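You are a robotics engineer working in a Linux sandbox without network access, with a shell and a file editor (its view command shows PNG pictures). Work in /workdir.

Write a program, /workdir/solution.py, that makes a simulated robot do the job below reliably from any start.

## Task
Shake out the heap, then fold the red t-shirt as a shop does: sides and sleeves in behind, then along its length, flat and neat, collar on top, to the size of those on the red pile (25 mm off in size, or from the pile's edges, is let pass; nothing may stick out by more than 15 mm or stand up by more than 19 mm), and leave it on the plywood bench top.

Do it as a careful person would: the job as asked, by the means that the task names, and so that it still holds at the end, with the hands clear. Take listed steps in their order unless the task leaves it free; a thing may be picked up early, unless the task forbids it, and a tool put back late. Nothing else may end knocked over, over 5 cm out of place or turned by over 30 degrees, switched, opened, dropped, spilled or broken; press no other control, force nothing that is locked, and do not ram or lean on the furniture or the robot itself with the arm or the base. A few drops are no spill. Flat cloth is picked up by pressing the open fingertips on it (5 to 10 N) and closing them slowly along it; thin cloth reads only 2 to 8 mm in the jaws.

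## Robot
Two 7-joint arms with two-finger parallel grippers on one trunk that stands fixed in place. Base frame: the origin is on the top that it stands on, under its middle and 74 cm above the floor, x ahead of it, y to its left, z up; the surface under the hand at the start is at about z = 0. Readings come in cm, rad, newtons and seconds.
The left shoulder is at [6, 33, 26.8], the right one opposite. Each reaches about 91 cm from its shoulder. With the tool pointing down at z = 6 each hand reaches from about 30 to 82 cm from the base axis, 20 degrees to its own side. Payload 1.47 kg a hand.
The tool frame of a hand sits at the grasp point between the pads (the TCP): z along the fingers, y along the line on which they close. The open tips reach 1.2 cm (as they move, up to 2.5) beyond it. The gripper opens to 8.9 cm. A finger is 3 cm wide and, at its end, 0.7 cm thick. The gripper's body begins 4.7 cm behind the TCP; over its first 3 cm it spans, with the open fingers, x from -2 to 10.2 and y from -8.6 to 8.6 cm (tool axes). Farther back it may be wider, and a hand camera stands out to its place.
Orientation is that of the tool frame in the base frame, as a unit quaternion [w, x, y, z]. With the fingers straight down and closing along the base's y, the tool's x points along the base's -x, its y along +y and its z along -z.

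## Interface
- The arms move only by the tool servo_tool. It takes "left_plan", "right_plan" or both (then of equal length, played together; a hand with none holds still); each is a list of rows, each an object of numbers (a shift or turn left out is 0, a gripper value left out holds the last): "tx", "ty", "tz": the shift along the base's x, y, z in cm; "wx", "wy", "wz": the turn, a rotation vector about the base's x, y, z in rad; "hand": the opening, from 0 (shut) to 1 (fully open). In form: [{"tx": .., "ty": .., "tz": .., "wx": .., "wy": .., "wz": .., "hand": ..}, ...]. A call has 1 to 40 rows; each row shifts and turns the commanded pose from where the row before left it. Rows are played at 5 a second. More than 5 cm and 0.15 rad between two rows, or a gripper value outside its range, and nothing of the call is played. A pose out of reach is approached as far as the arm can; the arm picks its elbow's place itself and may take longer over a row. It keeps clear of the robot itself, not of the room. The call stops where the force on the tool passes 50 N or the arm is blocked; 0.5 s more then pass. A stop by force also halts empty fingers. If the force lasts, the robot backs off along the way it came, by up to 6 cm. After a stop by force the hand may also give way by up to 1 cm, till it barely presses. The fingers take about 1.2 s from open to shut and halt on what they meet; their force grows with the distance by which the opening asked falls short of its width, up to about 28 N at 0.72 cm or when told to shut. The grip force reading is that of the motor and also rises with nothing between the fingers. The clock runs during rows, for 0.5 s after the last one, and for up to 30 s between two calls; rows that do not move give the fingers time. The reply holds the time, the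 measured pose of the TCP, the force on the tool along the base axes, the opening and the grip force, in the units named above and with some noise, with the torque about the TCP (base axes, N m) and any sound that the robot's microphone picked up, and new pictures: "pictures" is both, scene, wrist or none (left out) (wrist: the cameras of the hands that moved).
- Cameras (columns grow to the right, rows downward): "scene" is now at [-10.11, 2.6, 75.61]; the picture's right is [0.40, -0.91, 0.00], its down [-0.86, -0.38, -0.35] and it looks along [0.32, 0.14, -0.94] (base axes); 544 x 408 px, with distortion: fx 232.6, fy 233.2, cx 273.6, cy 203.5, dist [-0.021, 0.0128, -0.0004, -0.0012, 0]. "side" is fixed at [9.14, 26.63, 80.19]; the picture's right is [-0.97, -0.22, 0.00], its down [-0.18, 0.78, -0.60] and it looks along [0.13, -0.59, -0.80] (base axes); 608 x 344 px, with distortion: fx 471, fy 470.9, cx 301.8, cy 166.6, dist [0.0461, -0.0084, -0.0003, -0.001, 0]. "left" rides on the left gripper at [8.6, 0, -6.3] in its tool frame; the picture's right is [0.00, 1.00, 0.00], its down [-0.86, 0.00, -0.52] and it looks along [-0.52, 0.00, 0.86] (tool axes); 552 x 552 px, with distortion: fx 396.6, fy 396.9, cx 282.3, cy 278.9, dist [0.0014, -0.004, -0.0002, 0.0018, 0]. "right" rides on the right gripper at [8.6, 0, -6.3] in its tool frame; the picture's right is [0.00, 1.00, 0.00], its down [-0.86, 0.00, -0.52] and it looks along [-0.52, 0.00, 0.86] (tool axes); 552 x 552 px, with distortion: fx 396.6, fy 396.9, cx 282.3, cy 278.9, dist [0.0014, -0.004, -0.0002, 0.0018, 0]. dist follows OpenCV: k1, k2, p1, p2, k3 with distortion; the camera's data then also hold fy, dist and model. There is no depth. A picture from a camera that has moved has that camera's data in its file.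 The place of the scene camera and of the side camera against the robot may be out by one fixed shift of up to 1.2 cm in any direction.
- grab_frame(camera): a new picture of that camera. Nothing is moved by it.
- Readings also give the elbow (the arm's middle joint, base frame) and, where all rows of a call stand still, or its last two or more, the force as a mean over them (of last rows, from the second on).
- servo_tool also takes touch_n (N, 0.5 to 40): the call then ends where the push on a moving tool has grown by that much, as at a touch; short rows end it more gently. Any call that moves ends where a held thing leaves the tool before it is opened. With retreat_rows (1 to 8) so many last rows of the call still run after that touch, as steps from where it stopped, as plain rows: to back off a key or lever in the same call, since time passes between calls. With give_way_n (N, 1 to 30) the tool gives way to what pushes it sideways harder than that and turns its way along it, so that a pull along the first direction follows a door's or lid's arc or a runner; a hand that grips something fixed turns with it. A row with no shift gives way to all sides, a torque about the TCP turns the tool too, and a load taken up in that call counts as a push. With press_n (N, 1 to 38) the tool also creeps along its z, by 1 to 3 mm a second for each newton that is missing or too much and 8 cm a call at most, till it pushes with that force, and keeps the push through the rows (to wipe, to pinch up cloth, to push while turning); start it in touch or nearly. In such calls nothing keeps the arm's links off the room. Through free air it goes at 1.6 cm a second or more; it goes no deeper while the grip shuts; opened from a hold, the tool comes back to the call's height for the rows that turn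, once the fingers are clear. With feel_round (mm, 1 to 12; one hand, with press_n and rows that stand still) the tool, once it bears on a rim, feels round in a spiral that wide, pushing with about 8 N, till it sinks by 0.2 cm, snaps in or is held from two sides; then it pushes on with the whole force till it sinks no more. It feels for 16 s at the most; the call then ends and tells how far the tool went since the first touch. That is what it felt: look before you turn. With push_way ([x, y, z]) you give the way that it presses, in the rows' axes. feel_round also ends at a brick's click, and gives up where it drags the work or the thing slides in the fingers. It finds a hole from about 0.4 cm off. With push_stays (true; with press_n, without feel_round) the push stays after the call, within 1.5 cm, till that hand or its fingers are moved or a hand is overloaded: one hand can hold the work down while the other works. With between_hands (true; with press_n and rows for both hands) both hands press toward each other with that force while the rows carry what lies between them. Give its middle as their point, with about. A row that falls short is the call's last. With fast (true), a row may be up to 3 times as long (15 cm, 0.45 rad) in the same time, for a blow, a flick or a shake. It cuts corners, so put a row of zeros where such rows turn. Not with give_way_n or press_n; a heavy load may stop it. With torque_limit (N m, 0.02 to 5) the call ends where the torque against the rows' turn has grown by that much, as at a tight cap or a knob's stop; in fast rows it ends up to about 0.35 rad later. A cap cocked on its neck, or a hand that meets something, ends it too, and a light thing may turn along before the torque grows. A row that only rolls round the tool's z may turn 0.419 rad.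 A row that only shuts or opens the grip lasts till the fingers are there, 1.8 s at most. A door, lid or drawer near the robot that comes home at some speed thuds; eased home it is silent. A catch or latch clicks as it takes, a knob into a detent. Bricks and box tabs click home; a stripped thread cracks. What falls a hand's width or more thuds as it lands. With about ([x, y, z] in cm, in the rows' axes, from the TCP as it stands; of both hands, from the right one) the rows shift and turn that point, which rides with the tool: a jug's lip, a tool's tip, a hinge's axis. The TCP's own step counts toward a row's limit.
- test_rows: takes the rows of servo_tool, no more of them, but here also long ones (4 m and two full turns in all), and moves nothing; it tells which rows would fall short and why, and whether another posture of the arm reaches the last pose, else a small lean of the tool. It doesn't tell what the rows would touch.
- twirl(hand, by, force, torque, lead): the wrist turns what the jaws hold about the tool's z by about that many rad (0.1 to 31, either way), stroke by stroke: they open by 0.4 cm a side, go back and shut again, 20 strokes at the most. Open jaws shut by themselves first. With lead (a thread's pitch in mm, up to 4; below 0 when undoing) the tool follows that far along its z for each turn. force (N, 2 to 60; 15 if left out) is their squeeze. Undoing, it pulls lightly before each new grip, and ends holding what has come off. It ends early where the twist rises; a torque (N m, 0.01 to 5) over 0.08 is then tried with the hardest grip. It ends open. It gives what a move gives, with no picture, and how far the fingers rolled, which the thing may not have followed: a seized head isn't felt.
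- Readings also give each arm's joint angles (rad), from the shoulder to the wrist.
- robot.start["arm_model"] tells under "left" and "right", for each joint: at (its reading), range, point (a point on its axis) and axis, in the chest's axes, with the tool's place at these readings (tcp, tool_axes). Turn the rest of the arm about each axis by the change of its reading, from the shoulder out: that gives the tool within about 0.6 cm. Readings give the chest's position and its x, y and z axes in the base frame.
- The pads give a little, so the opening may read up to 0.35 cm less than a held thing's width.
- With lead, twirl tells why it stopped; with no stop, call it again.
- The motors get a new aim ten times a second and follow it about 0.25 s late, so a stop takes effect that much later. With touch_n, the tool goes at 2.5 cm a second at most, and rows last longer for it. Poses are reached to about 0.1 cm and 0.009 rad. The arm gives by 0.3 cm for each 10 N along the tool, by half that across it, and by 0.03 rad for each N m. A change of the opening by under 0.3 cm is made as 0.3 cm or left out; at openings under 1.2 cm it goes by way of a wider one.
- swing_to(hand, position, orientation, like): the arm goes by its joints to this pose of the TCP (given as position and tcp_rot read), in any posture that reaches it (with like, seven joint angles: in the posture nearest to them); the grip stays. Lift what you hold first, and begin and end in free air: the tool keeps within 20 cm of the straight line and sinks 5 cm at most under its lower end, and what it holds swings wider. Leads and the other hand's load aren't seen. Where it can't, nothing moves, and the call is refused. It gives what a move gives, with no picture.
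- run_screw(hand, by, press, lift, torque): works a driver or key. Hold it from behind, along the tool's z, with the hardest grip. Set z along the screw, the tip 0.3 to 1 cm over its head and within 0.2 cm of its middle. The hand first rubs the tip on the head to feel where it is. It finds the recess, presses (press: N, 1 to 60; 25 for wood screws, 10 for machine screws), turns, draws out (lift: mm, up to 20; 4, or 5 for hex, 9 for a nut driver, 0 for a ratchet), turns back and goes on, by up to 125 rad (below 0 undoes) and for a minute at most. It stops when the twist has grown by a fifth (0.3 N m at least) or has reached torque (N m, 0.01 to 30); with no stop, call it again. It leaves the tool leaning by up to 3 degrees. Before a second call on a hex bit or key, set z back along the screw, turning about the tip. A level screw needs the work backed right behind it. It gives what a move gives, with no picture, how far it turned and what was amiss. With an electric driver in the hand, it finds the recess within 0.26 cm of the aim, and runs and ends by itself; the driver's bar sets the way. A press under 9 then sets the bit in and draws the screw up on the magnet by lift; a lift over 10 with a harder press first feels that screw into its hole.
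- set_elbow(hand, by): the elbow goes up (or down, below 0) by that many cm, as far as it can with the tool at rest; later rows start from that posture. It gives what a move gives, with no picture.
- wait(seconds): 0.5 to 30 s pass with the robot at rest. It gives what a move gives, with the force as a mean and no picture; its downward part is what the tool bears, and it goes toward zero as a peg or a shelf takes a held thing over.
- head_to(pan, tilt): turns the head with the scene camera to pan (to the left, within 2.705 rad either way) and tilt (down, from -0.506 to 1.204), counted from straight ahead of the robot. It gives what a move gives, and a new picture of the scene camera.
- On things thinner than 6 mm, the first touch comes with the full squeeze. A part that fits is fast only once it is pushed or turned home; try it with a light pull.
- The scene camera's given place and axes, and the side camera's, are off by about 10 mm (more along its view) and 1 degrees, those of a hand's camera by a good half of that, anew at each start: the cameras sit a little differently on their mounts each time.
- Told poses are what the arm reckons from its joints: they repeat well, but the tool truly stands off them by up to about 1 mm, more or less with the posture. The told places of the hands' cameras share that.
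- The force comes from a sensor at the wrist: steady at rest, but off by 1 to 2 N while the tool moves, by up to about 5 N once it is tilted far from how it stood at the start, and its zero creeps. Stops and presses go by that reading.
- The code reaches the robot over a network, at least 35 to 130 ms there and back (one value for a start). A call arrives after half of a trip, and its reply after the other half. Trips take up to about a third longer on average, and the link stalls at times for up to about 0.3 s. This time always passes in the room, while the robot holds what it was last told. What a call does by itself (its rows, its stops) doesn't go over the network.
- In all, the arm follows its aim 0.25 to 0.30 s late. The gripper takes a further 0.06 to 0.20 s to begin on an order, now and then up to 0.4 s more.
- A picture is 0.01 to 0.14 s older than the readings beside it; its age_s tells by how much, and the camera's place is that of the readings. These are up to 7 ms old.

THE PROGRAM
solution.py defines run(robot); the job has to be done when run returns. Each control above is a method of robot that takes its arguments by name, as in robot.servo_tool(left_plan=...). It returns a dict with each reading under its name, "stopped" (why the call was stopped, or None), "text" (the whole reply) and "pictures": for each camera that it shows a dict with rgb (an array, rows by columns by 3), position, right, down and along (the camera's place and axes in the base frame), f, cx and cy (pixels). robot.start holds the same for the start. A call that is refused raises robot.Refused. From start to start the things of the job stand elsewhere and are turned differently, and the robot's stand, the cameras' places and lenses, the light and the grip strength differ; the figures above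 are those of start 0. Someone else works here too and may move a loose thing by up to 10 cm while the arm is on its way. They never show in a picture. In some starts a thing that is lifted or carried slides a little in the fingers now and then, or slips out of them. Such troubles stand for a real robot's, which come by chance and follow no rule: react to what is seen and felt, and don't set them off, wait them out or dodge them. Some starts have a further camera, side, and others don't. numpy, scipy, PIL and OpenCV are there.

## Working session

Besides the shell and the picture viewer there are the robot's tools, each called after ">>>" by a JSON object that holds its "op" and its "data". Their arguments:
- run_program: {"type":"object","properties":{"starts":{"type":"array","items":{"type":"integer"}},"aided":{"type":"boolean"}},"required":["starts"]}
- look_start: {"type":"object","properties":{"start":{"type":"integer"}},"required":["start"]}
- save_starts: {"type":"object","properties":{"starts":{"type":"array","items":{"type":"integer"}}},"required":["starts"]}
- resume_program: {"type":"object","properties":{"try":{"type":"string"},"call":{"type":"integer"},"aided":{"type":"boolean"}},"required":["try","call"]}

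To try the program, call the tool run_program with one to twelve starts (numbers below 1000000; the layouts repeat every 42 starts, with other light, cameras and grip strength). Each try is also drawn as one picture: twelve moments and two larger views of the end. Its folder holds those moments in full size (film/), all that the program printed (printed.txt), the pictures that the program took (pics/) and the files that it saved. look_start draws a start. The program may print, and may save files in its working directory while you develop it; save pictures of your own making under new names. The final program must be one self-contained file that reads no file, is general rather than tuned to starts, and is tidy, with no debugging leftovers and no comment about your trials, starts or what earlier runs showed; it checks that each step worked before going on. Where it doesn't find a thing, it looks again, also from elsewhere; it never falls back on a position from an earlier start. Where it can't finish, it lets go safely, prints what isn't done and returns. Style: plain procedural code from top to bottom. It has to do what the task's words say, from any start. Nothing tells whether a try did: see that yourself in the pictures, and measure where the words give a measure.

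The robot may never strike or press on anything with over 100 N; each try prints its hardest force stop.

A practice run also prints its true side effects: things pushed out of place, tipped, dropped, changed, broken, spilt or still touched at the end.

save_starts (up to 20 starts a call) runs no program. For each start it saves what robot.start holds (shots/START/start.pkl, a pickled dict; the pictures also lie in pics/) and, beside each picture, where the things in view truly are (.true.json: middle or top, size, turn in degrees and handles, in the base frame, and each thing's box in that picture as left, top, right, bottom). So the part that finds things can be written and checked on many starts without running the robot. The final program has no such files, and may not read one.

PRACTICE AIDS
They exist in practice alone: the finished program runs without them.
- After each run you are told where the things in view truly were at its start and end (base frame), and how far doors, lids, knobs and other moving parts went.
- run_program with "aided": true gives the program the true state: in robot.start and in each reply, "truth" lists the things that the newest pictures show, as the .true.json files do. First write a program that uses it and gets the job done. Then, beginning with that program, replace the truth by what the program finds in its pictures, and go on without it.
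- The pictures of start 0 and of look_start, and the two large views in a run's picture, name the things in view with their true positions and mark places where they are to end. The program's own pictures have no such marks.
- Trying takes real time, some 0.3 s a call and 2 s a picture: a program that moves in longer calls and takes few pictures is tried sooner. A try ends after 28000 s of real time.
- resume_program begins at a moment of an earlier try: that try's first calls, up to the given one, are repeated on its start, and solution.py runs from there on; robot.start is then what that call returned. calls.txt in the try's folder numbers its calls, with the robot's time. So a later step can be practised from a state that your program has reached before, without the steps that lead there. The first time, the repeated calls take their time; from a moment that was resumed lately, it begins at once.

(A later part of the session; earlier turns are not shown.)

```bash
cd /workdir; cat dev/p/4_shirt*
```

```text
# ---------------------------------------------------------------- reading the lying shirt
# Places on the bench are complex numbers here, x + iy; so are places on the shirt: up from the hem + i * across.

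CUT = np.array([0, 24.2j, 40 + 24.3j, 38.2 + 28.8j, 50 + 37j, 62 + 21.4j, 67.2 + 10j, 68.7 + 8.2j, 67.1 + 5.5j, 66.4])   # half the outline
NECK_RIB = np.array([[65.6 + 9j, 63.6 + 8.1j, 61.7 + 6.5j, 60.2 + 4.5j], [65.6 + 6.6j, 64.2 + 5.9j, 62.9 + 4.7j, 62 + 3.2j]])   # on the front only
SLEEVE_SEAM = np.array([[60.5 + 21j, 56 + 20.5j, 50 + 20.8j, 44.5 + 22.3j]])


def flat(p):
    return np.asarray(p)[..., 0] + 1j * np.asarray(p)[..., 1]


def solid(z, height=0.0):
    return np.stack(np.broadcast_arrays(np.real(z), np.imag(z), height), -1).astype(float)


def traced(corners):
    """Points 1 cm apart round a clockwise outline, and the outward direction at each."""
    corners = np.r_[corners, corners[0]]
    along = np.r_[0, np.cumsum(abs(np.diff(corners)))]
    points = np.interp(np.arange(0.5, along[-1]), along, corners)
    ahead = np.roll(points, -1) - np.roll(points, 1)
    return points, 1j * ahead / (abs(ahead) + 1e-9)


OUTLINE, OUTWARD = traced(np.r_[CUT, CUT[-2:0:-1].conj()])
TELLING = np.where(OUTLINE.real > 60, 1.0, np.where(abs(OUTLINE.imag) > 24.2, 0.7, 0.4))   # how much a part tells of the shirt's place


def shirt_in(pictures):
    """The places on the bench that the shirt covers, and its rim as far as that is in view; None if it is not seen."""
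    points = grid(np.arange(5.0, ROOM["far"] + 8, 0.25), np.arange(*ROOM["ends"], 0.25), 0.4)
    low, high = ROOM["boxes"]["pile"]
    reds = np.where(((points > low - 1.0) & (points < high + 1.0)).all(-1), np.nan, merged(pictures, red, points))
    parts = blobs(cleaned(reds > 0.45, 3), 1000)
    if not parts:
        return None
    mask, places = parts[0].astype(np.uint8), flat(points)
    columns, rows = max(cv2.findContours(mask, cv2.RETR_EXTERNAL, cv2.CHAIN_APPROX_NONE)[0], key=len)[::-1, 0].T
    rim, outward = traced(cv2.blur(np.c_[places[rows, columns].real, places[rows, columns].imag], (1, 3)) @ [1, 1j])
    cells = (rim - places[0, 0]) / 0.25
    cells = np.round(cells.real).astype(int), np.round(cells.imag).astype(int)
    seen = cv2.dilate(np.isnan(reds).astype(np.uint8), np.ones((7, 7), np.uint8))[cells] == 0
    disc = cv2.getStructuringElement(cv2.MORPH_ELLIPSE, (41, 41)).astype(np.float32)
    fill = cv2.filter2D(mask.astype(np.float32), -1, disc / disc.sum(), borderType=cv2.BORDER_CONSTANT)[cells]
    if seen.sum() < 20:
        return None
    return {"places": places[parts[0]], "area": mask.sum() / 16, "rim": rim[seen], "outward": outward[seen], "fill": fill[seen],
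            "seen": seen.mean(), "pictures": pictures}


def settle(shirt, weights, origin, turn):
    """Shift and turn the weighted parts of the outline onto the rim. Gives the new origin and turn, and how well each point fits."""
    points, outward = OUTLINE[weights > 0], OUTWARD[weights > 0]
    fits = np.zeros(len(OUTLINE))
    for reach in (3.0, 3.0, 2.0, 2.0, 1.5, 1.5):
        placed = origin + turn * points
        gaps = abs(placed[:, None] - shirt["rim"]) + 6 * over(abs(turn * outward[:, None] - shirt["outward"]) - 0.45)
        nearest = gaps.argmin(1)
        fits[weights > 0] = 1 / (1 + (gaps.min(1) / reach) ** 4)
        normal, pivot, trust = shirt["outward"][nearest].conj(), placed.mean(), (weights * fits)[weights > 0]
        effects = np.c_[normal.real, -normal.imag, (0.05j * (placed - pivot) * normal).real]
        step = np.linalg.solve(effects.T * trust @ effects + 0.3 * np.eye(3), effects.T * trust @ ((shirt["rim"][nearest] - placed) * normal).real)
        origin, turn = pivot + step[0] + 1j * step[1] + (origin - pivot) * np.exp(0.05j * step[2]), turn * np.exp(0.05j * step[2])
    return origin, turn, fits


def placings(shirt):
    """The likeliest ways in which the whole outline may lie along parts of the rim, as origin and turn."""
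    pivot = 50.0
    needed = shirt["outward"][:, None] / OUTWARD
    rim, point = np.indices(needed.shape).reshape(2, -1)
    steps = np.round(np.degrees(np.angle(needed.ravel())) / 4).astype(int)
    corner, votes = shirt["rim"].mean() - 60 - 60j, np.zeros(90 * 120 * 120)
    for slant in range(-4, 5):
        step = (steps + slant) % 90
        place = shirt["rim"][rim] - np.exp(1j * np.radians(4 * np.arange(90)))[step] * (OUTLINE[point] - pivot) - corner
        cell = (step * 120 + np.clip(place.real, 0, 119).astype(int)) * 120 + np.clip(place.imag, 0, 119).astype(int)
        votes += np.bincount(cell, TELLING[point], len(votes))
    votes = np.array([cv2.GaussianBlur(layer, (0, 0), 1.0)[3:-3, 3:-3] for layer in votes.reshape(90, 120, 120).astype(np.float32)])
    found = []
    for _ in range(6):
        step, row, column = np.unravel_index(votes.argmax(), votes.shape)
        turn = np.exp(1j * np.radians(4 * step))
        found.append((corner + row + 3.5 + 1j * (column + 3.5) - pivot * turn, turn))
        votes[np.arange(step - 4, step + 5) % 90, max(row - 9, 0):row + 10, max(column - 9, 0):column + 10] = 0
    return found


def beside_seams(picture, origin, turn, seams, reach, step, gap):
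    """How light the cloth is left of seams, on them and right of them, for each shift of the seams up to reach."""
    lines = np.array([np.interp(np.linspace(0, 3, 24), range(4), seam) for seam in seams])
    aside = gap * 1j * np.exp(1j * np.angle(np.gradient(lines, axis=1))).ravel()
    shifts = flat(grid(*[np.arange(-reach, reach + 0.01, step)] * 2, 0)).reshape(-1, 1)
    return [100 * sample(picture, log_colours(picture)[..., 0], solid(origin + turn * (lines.ravel() + shifts + k * aside), 0.4)) for k in (-1, 0, 1)]


def seam_depth(pictures, origin, turn, side):
    """How much darker the cloth is along one sleeve's seam than close beside it, in percent."""
    depths = [0.0]
    for picture in pictures:
        left, on, right = beside_seams(picture, origin, turn, SLEEVE_SEAM.real + 1j * side * SLEEVE_SEAM.imag, 0.9, 0.15, 0.5)
        depths.append(np.median(np.nan_to_num(np.minimum(left, right) - on, nan=-1.0), axis=1).max())
    return max(depths)


def neck_rib(pictures, origin, turn, side):
    """How much darker the cloth is along both edges of the front's neck rib, on one side, than beside them, in percent."""
    seams, depths = NECK_RIB.real + 1j * side * NECK_RIB.imag, [0.0]
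    for picture, twist in product(pictures, np.exp(1j * np.radians([-14, -7, 0, 7, 14]))):
        left, on, right = beside_seams(picture, origin, turn, seams.mean() + (seams - seams.mean()) * twist, 1.6, 0.13, 0.4)
        dips = np.clip(np.nan_to_num((left + right) / 2 - on, nan=-1.0), -4.0, 4.0)
        depths.append(dips.reshape(len(dips), 2, -1).mean(-1).min(1).max())
    return max(depths)


def read_cut(shirt):
    """How the shirt lies, if its collar and shoulders lie open: its origin, its turn, and how well each shoulder is seen."""
    finds = []
    for start in placings(shirt):
        origin, turn, whole = settle(shirt, TELLING, *start)
        origin, turn, fits = settle(shirt, 1.0 * (OUTLINE.real > 55), origin, turn)
        shoulders = {side: fits[(side * OUTLINE.imag > 0) & (OUTLINE.real > 61)].mean() for side in (1, -1)}
        seam = max(seam_depth(shirt["pictures"], origin, turn, side) for side in (1, -1))
        if max(shoulders.values()) > 0.75:
            finds.append((whole @ TELLING + 3 * min(seam, 6.0), {"origin": origin, "turn": turn, "shoulders": shoulders}))
    log('  cuts', [(round(f[0]), np.round(list(f[1]['shoulders'].values()), 2).tolist()) for f in sorted(finds, key=lambda f: -f[0])[:4]])  # DEV
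    score, cut = max(finds, key=lambda find: find[0], default=(0, None))
    return cut if score > 79 else None


def read_spread(shirt, held):
    """Where the near side's fold begins and ends on the shirt that lies across the bench, and whether it lies ready, front up.

    held is where its far shoulder was let go.
    """
    side, line = SIDE[ROOM["collar"]], ROOM["size"][1] / 2 + 0.7
    top = (OUTLINE.real > 62.5) & (side * OUTLINE.imag > -9)
    weights = top + 0.15 * ((OUTLINE.real > 55) & (side * OUTLINE.imag > 19))
    highest, grip = shirt["rim"][(side * shirt["rim"].imag).argmax()], 63.0 - 14.0j * side
    starts = [(highest + shift - turn * 67.5, turn)
              for turn in 1j * side * np.exp(1j * np.radians([-20, -10, 0, 10, 20])) for shift in np.arange(-12.0, 13.0, 4.0)]
    origin, turn, fits = max((settle(shirt, weights, *start) for start in starts),
                             key=lambda find: find[2] @ weights - 0.8 * min(over(abs(find[0] + find[1] * grip - held) - 4.0), 8.0))
    corner = corner_of(shirt, -0.8 - 1j * side)[0]
    ring = shirt["rim"][abs(abs(shirt["rim"] - corner) - (24.2 - line + TAPER / 2)) < 1.0]
    edge, inward = edge_at(shirt, max(ring, key=lambda place: place.real - side * place.imag, default=corner))
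    shoulder, hem = origin + turn * (62.8 + 1j * side * line), edge + 2.0 * inward
    rib = neck_rib(shirt["pictures"], origin, turn, side)
    log('  spread', np.round(origin, 1), np.degrees(np.angle(turn)).round(1), 'fits', fits[top].mean().round(2), 'off', round(abs(origin + turn * grip - held), 1), 'area', round(shirt['area']), 'hem', np.round([corner, hem, (hem - origin) / turn], 1), 'length', round(abs(shoulder - hem), 1), 'rib', round(float(rib), 1), true_front_up())  # DEV
    if fits[top].mean() < 0.7 or shirt["area"] < 1950:
        raise Mishap("the shirt does not lie spread out")
    return {"shoulder": shoulder, "hem": hem, "ready": rib > 1.8 and abs(shoulder - hem) > 57.5}


def corner_of(shirt, way):
    """The corner of the lying shirt that is farthest along way, the sharper the better, and the direction from it inward."""
    tip = shirt["rim"][((shirt["rim"] / way).real * abs(way) - 14 * shirt["fill"]).argmax()]
    return edge_at(shirt, tip)


def edge_at(shirt, place):
    """The point of the shirt's rim that is nearest to a place, and the direction from it inward."""
    tip = shirt["rim"][abs(shirt["rim"] - place).argmin()]
    inward = shirt["places"][abs(shirt["places"] - tip) < 6.0].mean() - tip
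    return tip, inward / abs(inward)


def creases(pictures, points):
    """How much the shading changes from place to place on a grid of points, in percent; the worst few are left out."""
    changes = []
    for picture in pictures:
        shade = 100 * sample(picture, log_colours(picture)[..., 0], points)
        seen = np.isfinite(shade)
        fine, broad = (cv2.GaussianBlur(np.nan_to_num(shade), (0, 0), blur) / (cv2.GaussianBlur(np.float32(seen), (0, 0), blur) + 1e-6) for blur in (1.5, 7))
        changes.append(seen * abs(fine - broad))
    return np.percentile(np.max(changes, axis=0), 98)


def measure(shirt):
    """The rectangle of the folded shirt: its middle, the direction of its collar and its size; and how neat it is."""
    along = 1j * SIDE[ROOM["collar"]]
    for _ in range(2):
        rim, outward = shirt["rim"] / along, shirt["outward"] / along
        flanks = [rim[side * outward.imag > 0.9] for side in (1, -1)]
        if min(map(len, flanks)) < 15:
            raise Mishap("the shirt has no straight sides")
        slopes = np.array([np.polyfit(flank.real, flank.imag, 1)[0] for flank in flanks])
        along *= np.exp(1j * slopes.mean())
    rim, outward = shirt["rim"] / along, shirt["outward"] / along
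    reaches = [(rim / way).real[(outward / way).real > 0.7] for way in (1, -1, 1j, -1j)]
    if min(map(len, reaches)) < 10:
        raise Mishap("the shirt has no square ends")
    edges = top, bottom, left, right = [np.percentile(reach, share) for reach, share in zip(reaches, (90, 50, 50, 50))]
    beyond = max((rim / way).real.max() - edge for way, edge in zip((1, -1, 1j, -1j), edges))
    middle, collar = along * (top - bottom + 1j * (left - right)) / 2, 1.0 * (OUTLINE.real > 65.5)
    origin, turn, fits = settle(shirt, collar, middle + along * ((top + bottom) / 2 - 68.2), along)
    face = along * flat(grid(np.arange(2.0 - bottom, top - 12.0, 0.25), np.arange(2.0 - right, left - 2.0, 0.25), 0))
    found = {"middle": middle, "along": along, "length": top + bottom, "width": left + right, "beyond": beyond,
             "collar": fits @ collar / collar.sum(), "rib": min(neck_rib(shirt["pictures"], origin, turn, side) for side in (1, -1)),
             "creases": creases(shirt["pictures"], solid(face, 1.0))}
    log('  measured', {k: np.round(v, 2 if k in ('collar', 'along') else 1).item() for k, v in found.items()}, 'taper', round(float(np.diff(slopes)[0] * -68), 1), 'neck', np.round((origin + turn * 66.4 - middle) / along, 1), 'spreads', [np.round(np.percentile(r, [0, 10, 90, 100]) - np.median(r), 1).tolist() for r in reaches])  # DEV
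    return found


def faults(folded, length, width, loose):
    """What is amiss with the folded shirt. loose is what may be off in size, and stick out, in cm."""
    checks = {"its length is off": abs(folded["length"] - length) > loose[0],
              "its width is off": abs(folded["width"] - width) > loose[0],
              "something sticks out": folded["beyond"] > loose[1],
              "its collar does not lie flat on top": folded["collar"] < 0.8 or folded["rib"] < 1.5,
              "it is creased": folded["creases"] > 15.0}
    return ", ".join(fault for fault, found in checks.items() if found)
```

```bash
cd /workdir; cat dev/p/5_cloth* dev/p/6_main*
```

```text
# ---------------------------------------------------------------- handling cloth

TIPS = np.array([0.0, 0.0, 2.4])   # where the fingers end, in the tool frame
AHEAD, LEFT = np.eye(3)[:2]
ALONG, SQUARE, KEPT = 1.0, 1j, -1j   # how the jaws close, against the line between the hands; KEPT is square without a twist


def tips(hand):
    p, R = pose(hand)
    return p + R @ TIPS


def lead(keys, step):
    """Legs of one row each that lead the fingertips of both hands through keys, step apart at the most.

    A key holds a point by hand. It may hold "jaws" (ALONG, SQUARE or KEPT), "lean" (of the fingers), "step" and "pause".
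    """
    ways, dislikes, pauses = {hand: [tips(hand)] for hand in HANDS}, {hand: [] for hand in HANDS}, []
    for key in keys:
        count = int(max(np.linalg.norm(key[hand] - ways[hand][-1]) for hand in HANDS) / key.get("step", step)) + 1
        for hand in HANDS:
            ways[hand] += list(np.linspace(ways[hand][-1], key[hand], count + 1)[1:])
        lines = flat(np.subtract(ways["left"], ways["right"]))
        for hand, line in product(HANDS, lines[-count:]):
            rating = (0.6 if "lean" in key else 0.3) * angle(FINGERS, solid(key.get("lean", 0j), -1.0)) + 40 * over(-CAMERA_SIDE[:, 2])
            if key.get("jaws") == KEPT:
                rating += angle(JAW_LINE, solid(1j * line * np.sign((flat(pose(hand)[1][:, 1]) / lines[0]).imag)))
            elif key.get("jaws"):
                rating += 0.8 * off_line(JAW_LINE, solid(key["jaws"] * line))
            dislikes[hand].append(rating)
        pauses += [False] * (count - 1) + [key.get("pause", False)]
    legs = choose_poses({hand: ways[hand][1:] for hand in HANDS}, dislikes, TIPS, 120.0)
    return [dict(leg, step=14.0, pause=pause) for leg, pause in zip(legs, pauses)]


def level(span, place, height, line=1j, **more):
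    """A key with both hands level, span apart; line is the direction from the right hand to the left."""
    return dict({hand: solid(place + 0.5 * SIDE[hand] * span * line, height) for hand in HANDS}, **more)


def release(away=0j):
    """Legs that open both hands and draw them off the cloth, first in the direction away, and then uncross the arms."""
    low = [hand for hand in HANDS if tips(hand)[2] < 15]
    legs = [dict({hand: shifted(hand, solid(1.7 * away)) for hand in low}, open=dict.fromkeys(HANDS, 3.5), rows=3, step=4.0),
            dict({hand: shifted(hand, solid(3.0 * away, 4.0) - 2 * pose(hand)[1][:, 2]) for hand in low}, step=4.0)]
    for hand in low:
        if SIDE[hand] * tips(hand)[1] < -12:
            legs.append({hand: easy_pose(hand, (tips(hand)[0] - 2.0, 5.0 * SIDE[hand], 20.0)), OTHER[hand]: shifted(OTHER[hand], 18 * UP)})
    return legs


def look_down(robot, near, first=()):
    """Two pictures from above of the bench round near. The legs first are played beforehand."""
    eyes, dislikes = {}, {}
    for hand in HANDS:
        y = SIDE[hand] * np.clip(SIDE[hand] * near.imag + 16.0, 5.0, 52.0)
        eyes[hand] = [np.array([np.clip(near.real - 1.5, 34.0, 42.0), y, 68.0])]
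        gaze = np.array([near.real, 0.8 * y + 0.2 * near.imag, 0.0]) - eyes[hand][0]
        dislikes[hand] = [6 * angle(GAZE, gaze) + 1.2 * angle(CAMERA_SIDE * [1, 1, 0], AHEAD)]
    return list(move(robot, *first, *choose_poses(eyes, dislikes, LENS), pictures="wrist").values())


def look_at(robot, hand, eye, target, first=()):
    """One hand's picture from eye of the bench round target. The legs first are played beforehand."""
    other = next((leg[OTHER[hand]] for leg in first[::-1] if OTHER[hand] in leg), pose(OTHER[hand]))
    station = options_at(hand, eye, 2 * angle(GAZE, solid(target) - eye) + 0.3 * off_line(JAW_LINE, LEFT), LENS, 300)
    pick = easiest_way(hand, [station], [posture(OTHER[hand], *other)[0]], 3.0)[0]
    return [move(robot, *first, {hand: (station["p"][pick], station["R"][pick])}, pictures="wrist")[hand]]


def find_shirt(robot, near, away=0j):
    """Let go of the shirt and look at it, round near at first and then from elsewhere, until most of its rim is seen."""
    pictures, shirt = look_down(robot, near, release(away)), None
    for place in (28 + 1j * ROOM["middle"], 45 + 1j * (ROOM["middle"] + 30), 45 + 1j * (ROOM["middle"] - 30), None):
        shirt = shirt_in(pictures)
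        if place is None or shirt and shirt["seen"] > 0.8:
            break
        pictures += look_down(robot, shirt["places"].mean() if shirt and len(pictures) == 2 else place)
    if not shirt:
        raise Mishap("the shirt was not seen")
    ROOM["shirt"] = shirt["places"]
    return shirt


def pinch_poses(grips, cameras=0j):
    """Poses for grips, and how awkward they are. grips gives, by hand, a place and the direction in which the jaws close.

    cameras is the side on which the hands' cameras should be, if that matters.
    """
    upright = 0.6 * angle(FINGERS, -UP) + 2000 * abs(JAW_LINE[:, 2]) + 200 * over(-0.3 - CAMERA_SIDE[:, 2]) + 150 * over(-CAMERA_SIDE @ solid(cameras))
    ways = {hand: [solid(place, 0.7)] for hand, (place, _) in grips.items()}
    dislikes = {hand: [upright + 1.5 * off_line(JAW_LINE, solid(jaws))] for hand, (_, jaws) in grips.items()}
    poses = {hand: (p + 1.5 * np.clip(4 * R[2, 0], -1, 1) * R[:, 0], R) for hand, (p, R) in choose_poses(ways, dislikes, TIPS)[0].items()}
    costs, balls, _ = zip(*[strain(hand, *poses[hand]) for hand in grips])
    skew = sum(off_line(poses[hand][1][:, 1], solid(jaws)) + 0.3 * angle(poses[hand][1][:, 2], -UP) for hand, (_, jaws) in grips.items())
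    return poses, sum(costs) + 0.03 * skew + (into_each_other(*balls) if len(grips) == 2 else 0)


def pinch(robot, grips, opening=4.5, cameras=0j, clear=6.0):
    """Pick up cloth from the bench. The hands come in clear above it."""
    poses = pinch_poses(grips, cameras)[0]
    move(robot, dict({hand: (p + clear * UP, R) for hand, (p, R) in poses.items()}, open=dict.fromkeys(grips, opening)),
         dict({hand: (p + 2.5 * UP, R) for hand, (p, R) in poses.items()}, step=4.0), dict(poses, step=2.0))
    if any(np.linalg.norm(pose(hand)[0] - p) > 1.5 for hand, (p, _) in poses.items()):
        raise Mishap("a hand did not get down to the shirt")
    closing = [{"open": dict.fromkeys(grips, width)} for width in (0.0, 0.8, 0.0)]   # the second closing firms the grip
    move(robot, {"rows": 2}, *closing, {}, press_n=7.0, push_way=[0, 0, -1])
    if not all(map(holds, grips)):
        raise Mishap("the fingers did not catch the shirt")


def across_corner(tip, inward):
    return tip + 2.8 * inward, 1j * inward


def take_trailing(robot, hand, eye, target, first, grip_on):
    """Play the legs first, look from eye at the part of the shirt that trails on the bench, and pinch it where grip_on says."""
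    for _ in range(3):
        shirt, first = shirt_in(look_at(robot, hand, eye, target, first)), []
        if not shirt:
            eye, target = eye + 8 * UP, 0.6 * target + 0.4 * flat(tips(OTHER[hand]))
            continue
        try:
            pinch(robot, {hand: grip_on(shirt)})
            log_grip(hand)  # DEV
            return
        except Mishap as mishap:
            print("Trying again:", mishap)
            first = [{"open": {hand: 3.5}, "rows": 3}, {hand: shifted(hand, 9 * UP), "step": 4.5}]
    raise Mishap("the shirt's end was not caught")


def jerks(span, place, height, jaws=None):
    """Keys that shake the hanging shirt."""
    return [level(span - by, place, height - drop, jaws=jaws, step=14.0) for by, drop in ((7, 10), (2, 0)) * 2]


def draw_taut(robot, span, most, place, height, jaws=None):
    """Raise the shirt in both hands, span apart at first, and draw it taut. Gives the length of the held edge."""
    move(robot, *lead([level(span, place, height, jaws=jaws), level(span + 16, place, height, jaws=jaws, step=99.0)], 8.0)[:-1])
    apart = {hand: shifted(hand, min(19.5, (most - span) / 2) * SIDE[hand] * LEFT) for hand in HANDS}
    move(robot, dict(apart, step=0.5), touch_n=2.5)
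    log('  length', round(np.linalg.norm(tips("left") - tips("right")), 1))  # DEV
    return np.linalg.norm(tips("left") - tips("right"))


def carry(robot, keys, step):
    """Lead the shirt through keys; at each pause and at the end, check that both hands still hold it."""
    legs = lead(keys, step)
    ends = [k + 1 for k, leg in enumerate(legs) if leg["pause"] or leg is legs[-1]]
    for first, end in zip([0] + ends, ends):
        move(robot, *legs[first:end], pictures=DEV.get('pics', 'none'))
        if not all(map(holds, HANDS)):
            raise Mishap("the shirt slipped out of a hand")


def laying(span, y, depth, jaws=None):
    """Keys that swing the shirt, which hangs by depth from both hands, toward the robot, and then lay it away from there."""
    end, height = ROOM["lay_end"], depth + 3.0
    stops = [(42.5, height, True), (NEAREST, height, False), (end - 4.0, 5.0, False), (end, 1.7, False)]
    return [level(span, x + 1j * y, z, jaws=jaws, pause=pause) for x, z, pause in stops]


def put_down(robot):
    """Bring down whatever hangs from the hands, so that it can be let go."""
    if any(holds(hand) and tips(hand)[2] > 25 for hand in HANDS):
        place = {hand: 40.0 + 1j * (ROOM["middle"] + 20.0 * SIDE[hand]) for hand in HANDS}
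        move(robot, *lead([{hand: solid(place[hand], 14.0 if holds(hand) else 40.0) for hand in HANDS}], 8.0))


# ---------------------------------------------------------------- shaking out

def pick_up(robot, shirt, headings):
    """Take a part of the shirt that sticks out far toward one of the headings and that a hand gets at easily. Gives that hand."""
    choices = []
    for heading in np.radians(headings):
        tip, inward = corner_of(shirt, np.exp(1j * heading))
        bulk = (abs(shirt["places"] - tip) < 7.0).sum() / 16 + sum(over(40 - 6 * abs(tip - missed)) for missed in ROOM["missed"])
        for hand in HANDS:
            point = solid(tip + 3.0 * inward, 3.0)
            cost = strain(hand, *easy_pose(hand, point))[0] + 0.2 * over(25 - point[0])
            choices.append((bulk + 10 * cost + 0.2 * np.linalg.norm(point - shoulder_of(hand)), hand, tip, inward))
    _, hand, tip, inward = min(choices, key=lambda choice: choice[0])
    ROOM["missed"].append(tip)
    pinch(robot, {hand: across_corner(tip, inward)}, 6.0, clear=10.0)
    ROOM["missed"].clear()
    log_grip(hand)  # DEV
    return hand


def take_lowest(robot, holder):
    """Let the shirt hang from one hand, trail its lowest end onto the bench and take that with the other hand.

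    Gives about how much cloth there is between the hands.
    """
    hand, side = OTHER[holder], SIDE[holder]
    start = (25.0 if ROOM["open_ahead"] else 27.0) + 1j * between(-17.0 * side, ROOM["free"], 16.0)
    end = min(56.0, ROOM["lay_end"] - 1.5) + 1j * between(start.imag + 42.0 * side, ROOM["free"], 6.0)
    travel = end - start
    way = [solid(0.5 * (flat(tips(holder)) + start), max(45.0, tips(holder)[2]))] + [solid(start, z) for z in (88.0, 81.0, 86.0, 82.0)]
    way += [solid(start + 0.7 * travel, 82.0 - 0.62 * abs(travel)), solid(end, 81.0 - abs(travel))]
    aside = solid(45.0 + 1j * (start.imag - 34.0 * side), 40.0)
    first = [{"open": {hand: 3.5}, "rows": 3 if holds(hand) else 1}] + lead([{holder: point, hand: aside} for point in way], 8.0)
    near = start + 10 * travel / abs(travel)
    take_trailing(robot, hand, solid(near + 8.0 - 9j * side, 54.0), near + 4.0, first, lambda shirt: across_corner(*corner_of(shirt, -travel)))
    return abs(end - flat(tips(hand))) + tips(holder)[2]


def shake(robot, holder):
    """Get the hanging shirt into the hands by two ends that are far apart, shake it and lay it down. Gives how it lies then."""
    y = between(0.0, ROOM["free"], 38.0)
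    span = draw_taut(robot, np.clip(take_lowest(robot, holder) - 16.0, 43.0, 60.0), 80.0, 42.5 + 1j * y, 58.0)
    carry(robot, jerks(span, 42.5 + 1j * y, 58.0) + laying(span - 1.5, y, 46.0), 7.0)
    return find_shirt(robot, ROOM["lay_end"] - 24.0 + 1j * y)


def shoulder_grips(shirt, cut):
    """Grips on both shoulders, or None if the hands cannot get at them."""
    holder, choices = ROOM["collar"], []
    for side, mark in product((1, -1), (65.4 - 14.2j, 62.3 - 20.5j)):
        marks = {holder: 65.4 + 14.2j * side, OTHER[holder]: mark.real + 1j * side * mark.imag}
        grips = {}
        for hand in HANDS:
            tip, inward = edge_at(shirt, cut["origin"] + cut["turn"] * marks[hand])
            grips[hand] = tip + 2.2 * inward, 1j * inward
        cost = pinch_poses(grips)[1] + 0.2 * over(2.0 - (grips["left"][0] - grips["right"][0]).imag)
        choices.append((cost + 0.15 * (abs(mark.imag) - 14.2) * np.sign(0.85 - cut["shoulders"][-side]), grips))
    log('  shoulders', [round(float(c[0]), 1) for c in choices])  # DEV
    cost, grips = min(choices, key=lambda choice: choice[0])
    return grips if cost < 9.0 else None


def shake_out(robot):
    """Shake the shirt out until it lies with its shoulders open and within reach. Gives the grips on them."""
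    shirt, cut = find_shirt(robot, ROOM["shirt"].mean()), None
    for attempt in range(3):
        if cut:   # out of reach: it is turned round by the corner of its hem
            holder = HANDS[int(cut["turn"].imag < 0)]
            pinch(robot, {holder: across_corner(*corner_of(shirt, 1.0 - 2j * SIDE[holder]))})
        elif attempt:
            holder = pick_up(robot, shirt, range(140, 221, 20))
        else:
            holder = OTHER[pick_up(robot, shirt, range(0, 360, 20))]
            take_lowest(robot, OTHER[holder])
        shirt = shake(robot, holder)
        cut = read_cut(shirt)
        grips = cut and shoulder_grips(shirt, cut)
        if grips:
            return grips
        if NOW['clock'] > DEV.get('cap', 9999): break  # DEV
    raise Mishap("the shoulders were not found")


# ---------------------------------------------------------------- spreading

def hem_grip(shirt, side):
    """A grip on the trailing hem, a little way in from its corner on one side."""
    corner = corner_of(shirt, -1.0 + 0.8j * side)[0]
    ring = shirt["rim"][abs(abs(shirt["rim"] - corner) - 7.5) < 1.0]
    tip, inward = edge_at(shirt, min(ring, key=lambda place: side * place.imag, default=corner))
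    log('  hem', np.round([corner, tip, inward], 1))  # DEV
    return tip + 2.1 * inward, 1j * inward


def look_at_spread(robot):
    held = flat(tips(ROOM["collar"]))
    return read_spread(find_shirt(robot, ROOM["lay_end"] - 24.0 + 1j * ROOM["middle"]), held)


def spread(robot, grips):
    """Shake the shirt by its shoulders, change one hand to the hem, and lay the shirt across the bench."""
    holder = ROOM["collar"]
    hand, side = OTHER[holder], SIDE[holder]
    y = between(-12.0 * side, ROOM["free"], 27.0) + 12.0 * side   # where the holder's side of the shirt hangs
    pinch(robot, grips)
    span = np.linalg.norm(tips("left") - tips("right")) + 1.0
    middle = 1j * (y - 0.5 * side * span)
    keys = [level(span - 3.0, 41.0 + middle, 74.0, jaws=ALONG)] + jerks(span + 2.0, 41.0 + middle, 74.0, ALONG)
    keys += [level(span, x + middle, z, jaws=ALONG, pause=x == 41) for x, z in ((41, 74), (NEAREST, 74), (min(57.0, ROOM["lay_end"]), 38))]
    carry(robot, keys, 7.5)
    first = [{"open": {hand: 3.5}, "rows": 3}]
    take_trailing(robot, hand, solid(28.0 + 1j * (y - 12.0 * side), 42.0), 30.0 + 1j * (y + 3.0 * side), first, lambda shirt: hem_grip(shirt, side))
    place = 40.0 + 1j * ROOM["middle"]
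    span = draw_taut(robot, 52.0, 64.5, place, 62.0, SQUARE)
    carry(robot, jerks(span, place, 62.0, SQUARE) + laying(span - 1.0, ROOM["middle"] - 1.5 * side, 50.0, SQUARE), 7.0)
    return look_at_spread(robot)


def lift_by_fold(robot, fold):
    """Pinch both ends of the near side's fold. Gives the span to keep, where across the bench, and keys that lift the shirt and shake it."""
    collar = ROOM["collar"]
    across = 1j * np.exp(1j * np.angle(fold["shoulder"] - fold["hem"]))
    pinch(robot, {collar: (fold["shoulder"], across), OTHER[collar]: (fold["hem"], across)})
    span, y = abs(flat(tips("left") - tips("right"))) + 2.0, ROOM["middle"] - 1.5 * SIDE[collar]
    rising = [level(span - 1.5, 33.0 + 1j * y, 25.0, jaws=KEPT), level(span, 36.0 + 1j * y, 63.0, jaws=KEPT)]
    return span, y, rising + jerks(span + 2.0, 36.0 + 1j * y, 63.0, KEPT)


def turn_over(robot, fold):
    """Shake the spread shirt and lay it on its other face."""
    span, y, keys = lift_by_fold(robot, fold)
    carry(robot, keys + laying(span, y, 51.0, KEPT), 7.0)
    return look_at_spread(robot)


# ---------------------------------------------------------------- folding

def lay_strip(robot, fold):
    """Lift the shirt, front up, by its near fold, and lay it forth and back, so that both sides and sleeves go beneath."""
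    span, y, keys = lift_by_fold(robot, fold)
    far = min(ROOM["lay_end"] - 1.0, 57.0) + 1j * y
    widths = {hand: ROOM["size"][1] + 0.8 - TAPER * (hand != ROOM["collar"]) for hand in HANDS}
    keys += [level(span, far - 22.0, 60.0, jaws=KEPT, pause=True), level(span, far - 22.0, 52.0, jaws=KEPT)]
    for back, up in ((0.0, 1.0), (0.35, 0.75), (0.65, 0.47), (0.93, 0.12), (1.0, 0.0)):
        points = {hand: solid(far + 0.5j * SIDE[hand] * span - back * (width + 0.3), 1.7 + up * (width - 1.7)) for hand, width in widths.items()}
        keys.append(dict(points, jaws=KEPT, lean=0.6 * back, step=4.0) if back else dict(points, jaws=KEPT, step=5.0, pause=True))
    carry(robot, keys, 7.0)
    return measure(find_shirt(robot, far - 14.0, -1.0))


def fold_sides(robot, fold):
    """Turn the spread shirt until it lies ready, and fold it into a neat strip. Gives that strip."""
    for _ in range(6):
        if fold["ready"]:
            strip = lay_strip(robot, fold)
            amiss = faults(strip, LENGTH - 1.0, ROOM["size"][1] - TAPER / 2, (2.0, 2.4))
            if not amiss:
                return strip
            print("Folding the sides again:", amiss)
            log('MISHAP', amiss)  # DEV
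            near = strip["middle"] + 1j * SIDE[ROOM["collar"]] * strip["along"] * (strip["width"] / 2 - 2.5)
            fold = {"shoulder": near + strip["along"] * (strip["length"] / 2 - 6.0), "hem": near - strip["along"] * (strip["length"] / 2 - 2.5)}
        if NOW['clock'] > DEV.get('cap', 9999) + 40: break  # DEV
        fold = turn_over(robot, fold)
    raise Mishap("the sides did not fold in neatly")


def edge_grips(folded, place, near):
    """Grips on both long edges of the folded shirt, level with place; near is the hand on the robot's side."""
    outward = -1j * SIDE[ROOM["collar"]] * folded["along"] * (folded["width"] / 2 - 2.2)
    return {near: (place - outward, folded["along"]), OTHER[near]: (place + outward, folded["along"])}


def fold_length(robot, strip):
    """Lift the strip a little where it is to fold, and draw that fold on over the hem, so that the hem's half rolls in beneath."""
    along, side, length = strip["along"], SIDE[ROOM["collar"]], ROOM["size"][0]
    fold = strip["middle"] + along * (strip["length"] / 2 - length)
    travel = side * (fold.imag - between(fold.imag - 33.0 * side, ROOM["last"], 0.0))
    back, near = max(5.0, 40.0 - travel), HANDS[int(fold.imag - side * travel / 2 > 0)]
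    log('  length fold', near, np.round(fold, 1), round(travel, 1), round(back, 1))  # DEV
    pinch(robot, edge_grips(strip, fold, near), 3.6, cameras=1.0)
    line, fold = flat(tips("left") - tips("right")), flat(tips("left") + tips("right")) / 2
    stops = [(-0.65 * back, 12.0), (-back, 13.0), (travel - 13.0, 12.5), (travel - 4.0, 4.5), (travel, 2.4)]
    carry(robot, [level(abs(line) + 1.0, fold - by * along, z, line / abs(line), jaws=KEPT, lean=0.6 * along * (z < 5)) for by, z in stops], 9.0)
    return measure(find_shirt(robot, fold - (travel - length / 2) * along, -0.6 * along))


def pat_flat(robot, folded):
    """Pat the folded shirt down along both edges, and measure it from straight above."""
    hand = HANDS[int(folded["middle"].imag < 0)]
    legs = []
    for by in np.linspace(2.5, folded["length"] - 9.0, 6):
        poses = pinch_poses(edge_grips(folded, folded["middle"] + folded["along"] * (by - folded["length"] / 2), OTHER[hand]), 1.0)[0]
        above = {hand: (p + 5.5 * UP, R) for hand, (p, R) in poses.items()}
        legs += [dict(above, open=dict.fromkeys(HANDS, 2.0)), dict(poses, step=3.0), {}, dict(above, step=6.0)]
    move(robot, *legs)
    return measure(find_shirt(robot, folded["middle"]))


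# ---------------------------------------------------------------- the job

def prepare(robot):
    """Look round, and make room for the shirt: the basket waits on the pile."""
    ROOM.update(arms=robot.start["arm_model"], missed=[], basket=None, low=np.array([-20.0, -60.0, -0.5]), high=np.array([66.0, 51.0, 200.0]),
                boxes={"pole": (np.array([-12.0, -4.0, 0.0]), np.array([6.0, 4.0, 80.0]))})
    for hand in sorted(HANDS, key=lambda hand: SIDE[hand] * pose(hand)[0][1]):
        swing(robot, hand, *rest_pose(hand))
    for height in (56.0, 62.0, 50.0):
        try:
            survey(robot, height)
            break
        except Mishap as mishap:
            print("Looking again:", mishap)
            log('MISHAP', mishap)  # DEV
    else:
        raise Mishap("the things on the bench were not found")
    plan_work()
    basket, pile = ROOM["basket"], ROOM["pile"]
    if basket:
        basket["home"] = basket["foot"] = basket["middle"]
        move_basket(robot, at_height(pile["middle"], pile["top"] + 1.0))
        set_box("basket", basket["corners"] + (basket["foot"] - basket["middle"])[:2], basket["foot"][2] + basket["top"])
    del ROOM["boxes"]["shirt"]


def fold_shirt(robot):
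    """Shake the shirt out and fold it, anew if need be."""
    call(robot, 'head_to', pan=np.radians(0.4 * ROOM['middle']), tilt=0.8); DEV['pics'] = 'both'  # DEV
    while True:
        try:
            put_down(robot)
            strip = fold_sides(robot, spread(robot, shake_out(robot)))
            amiss = faults(pat_flat(robot, fold_length(robot, strip)), *ROOM["size"], (2.2, 1.6))
            if amiss and DEV.get('cap'): log('MISHAP', amiss); return  # DEV
            if not amiss:
                return
            raise Mishap(amiss)
        except Mishap as mishap:
            log('MISHAP', mishap)  # DEV
            if NOW['clock'] > DEV.get('cap', 9999): raise  # DEV
            if NOW["clock"] > PATIENCE:
                raise
            print("Starting again:", mishap)


def tidy_up(robot):
    """Let go of everything, put the basket back and take the hands away."""
    put_down(robot)
    move(robot, *release(), {hand: rest_pose(hand) for hand in HANDS})
    if ROOM["basket"]:
        ROOM["boxes"].pop("basket", None)
        set_box("shirt", solid(ROOM["shirt"]), 8.0, 1.0)
        move_basket(robot, ROOM["basket"]["home"])
        move(robot, {hand: rest_pose(hand) for hand in HANDS})


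def run(robot):
    robot = Logged(robot)  # DEV
    NOW.update(robot.start)
    try:
        prepare(robot)
        fold_shirt(robot)
        print("The t-shirt is folded.")
    except Mishap as mishap:
        print("Not done: the t-shirt is not folded as asked;", mishap)
    try:
        tidy_up(robot)
    except Mishap as mishap:
        print("Not done: the bench is not left as it was;", mishap)
```

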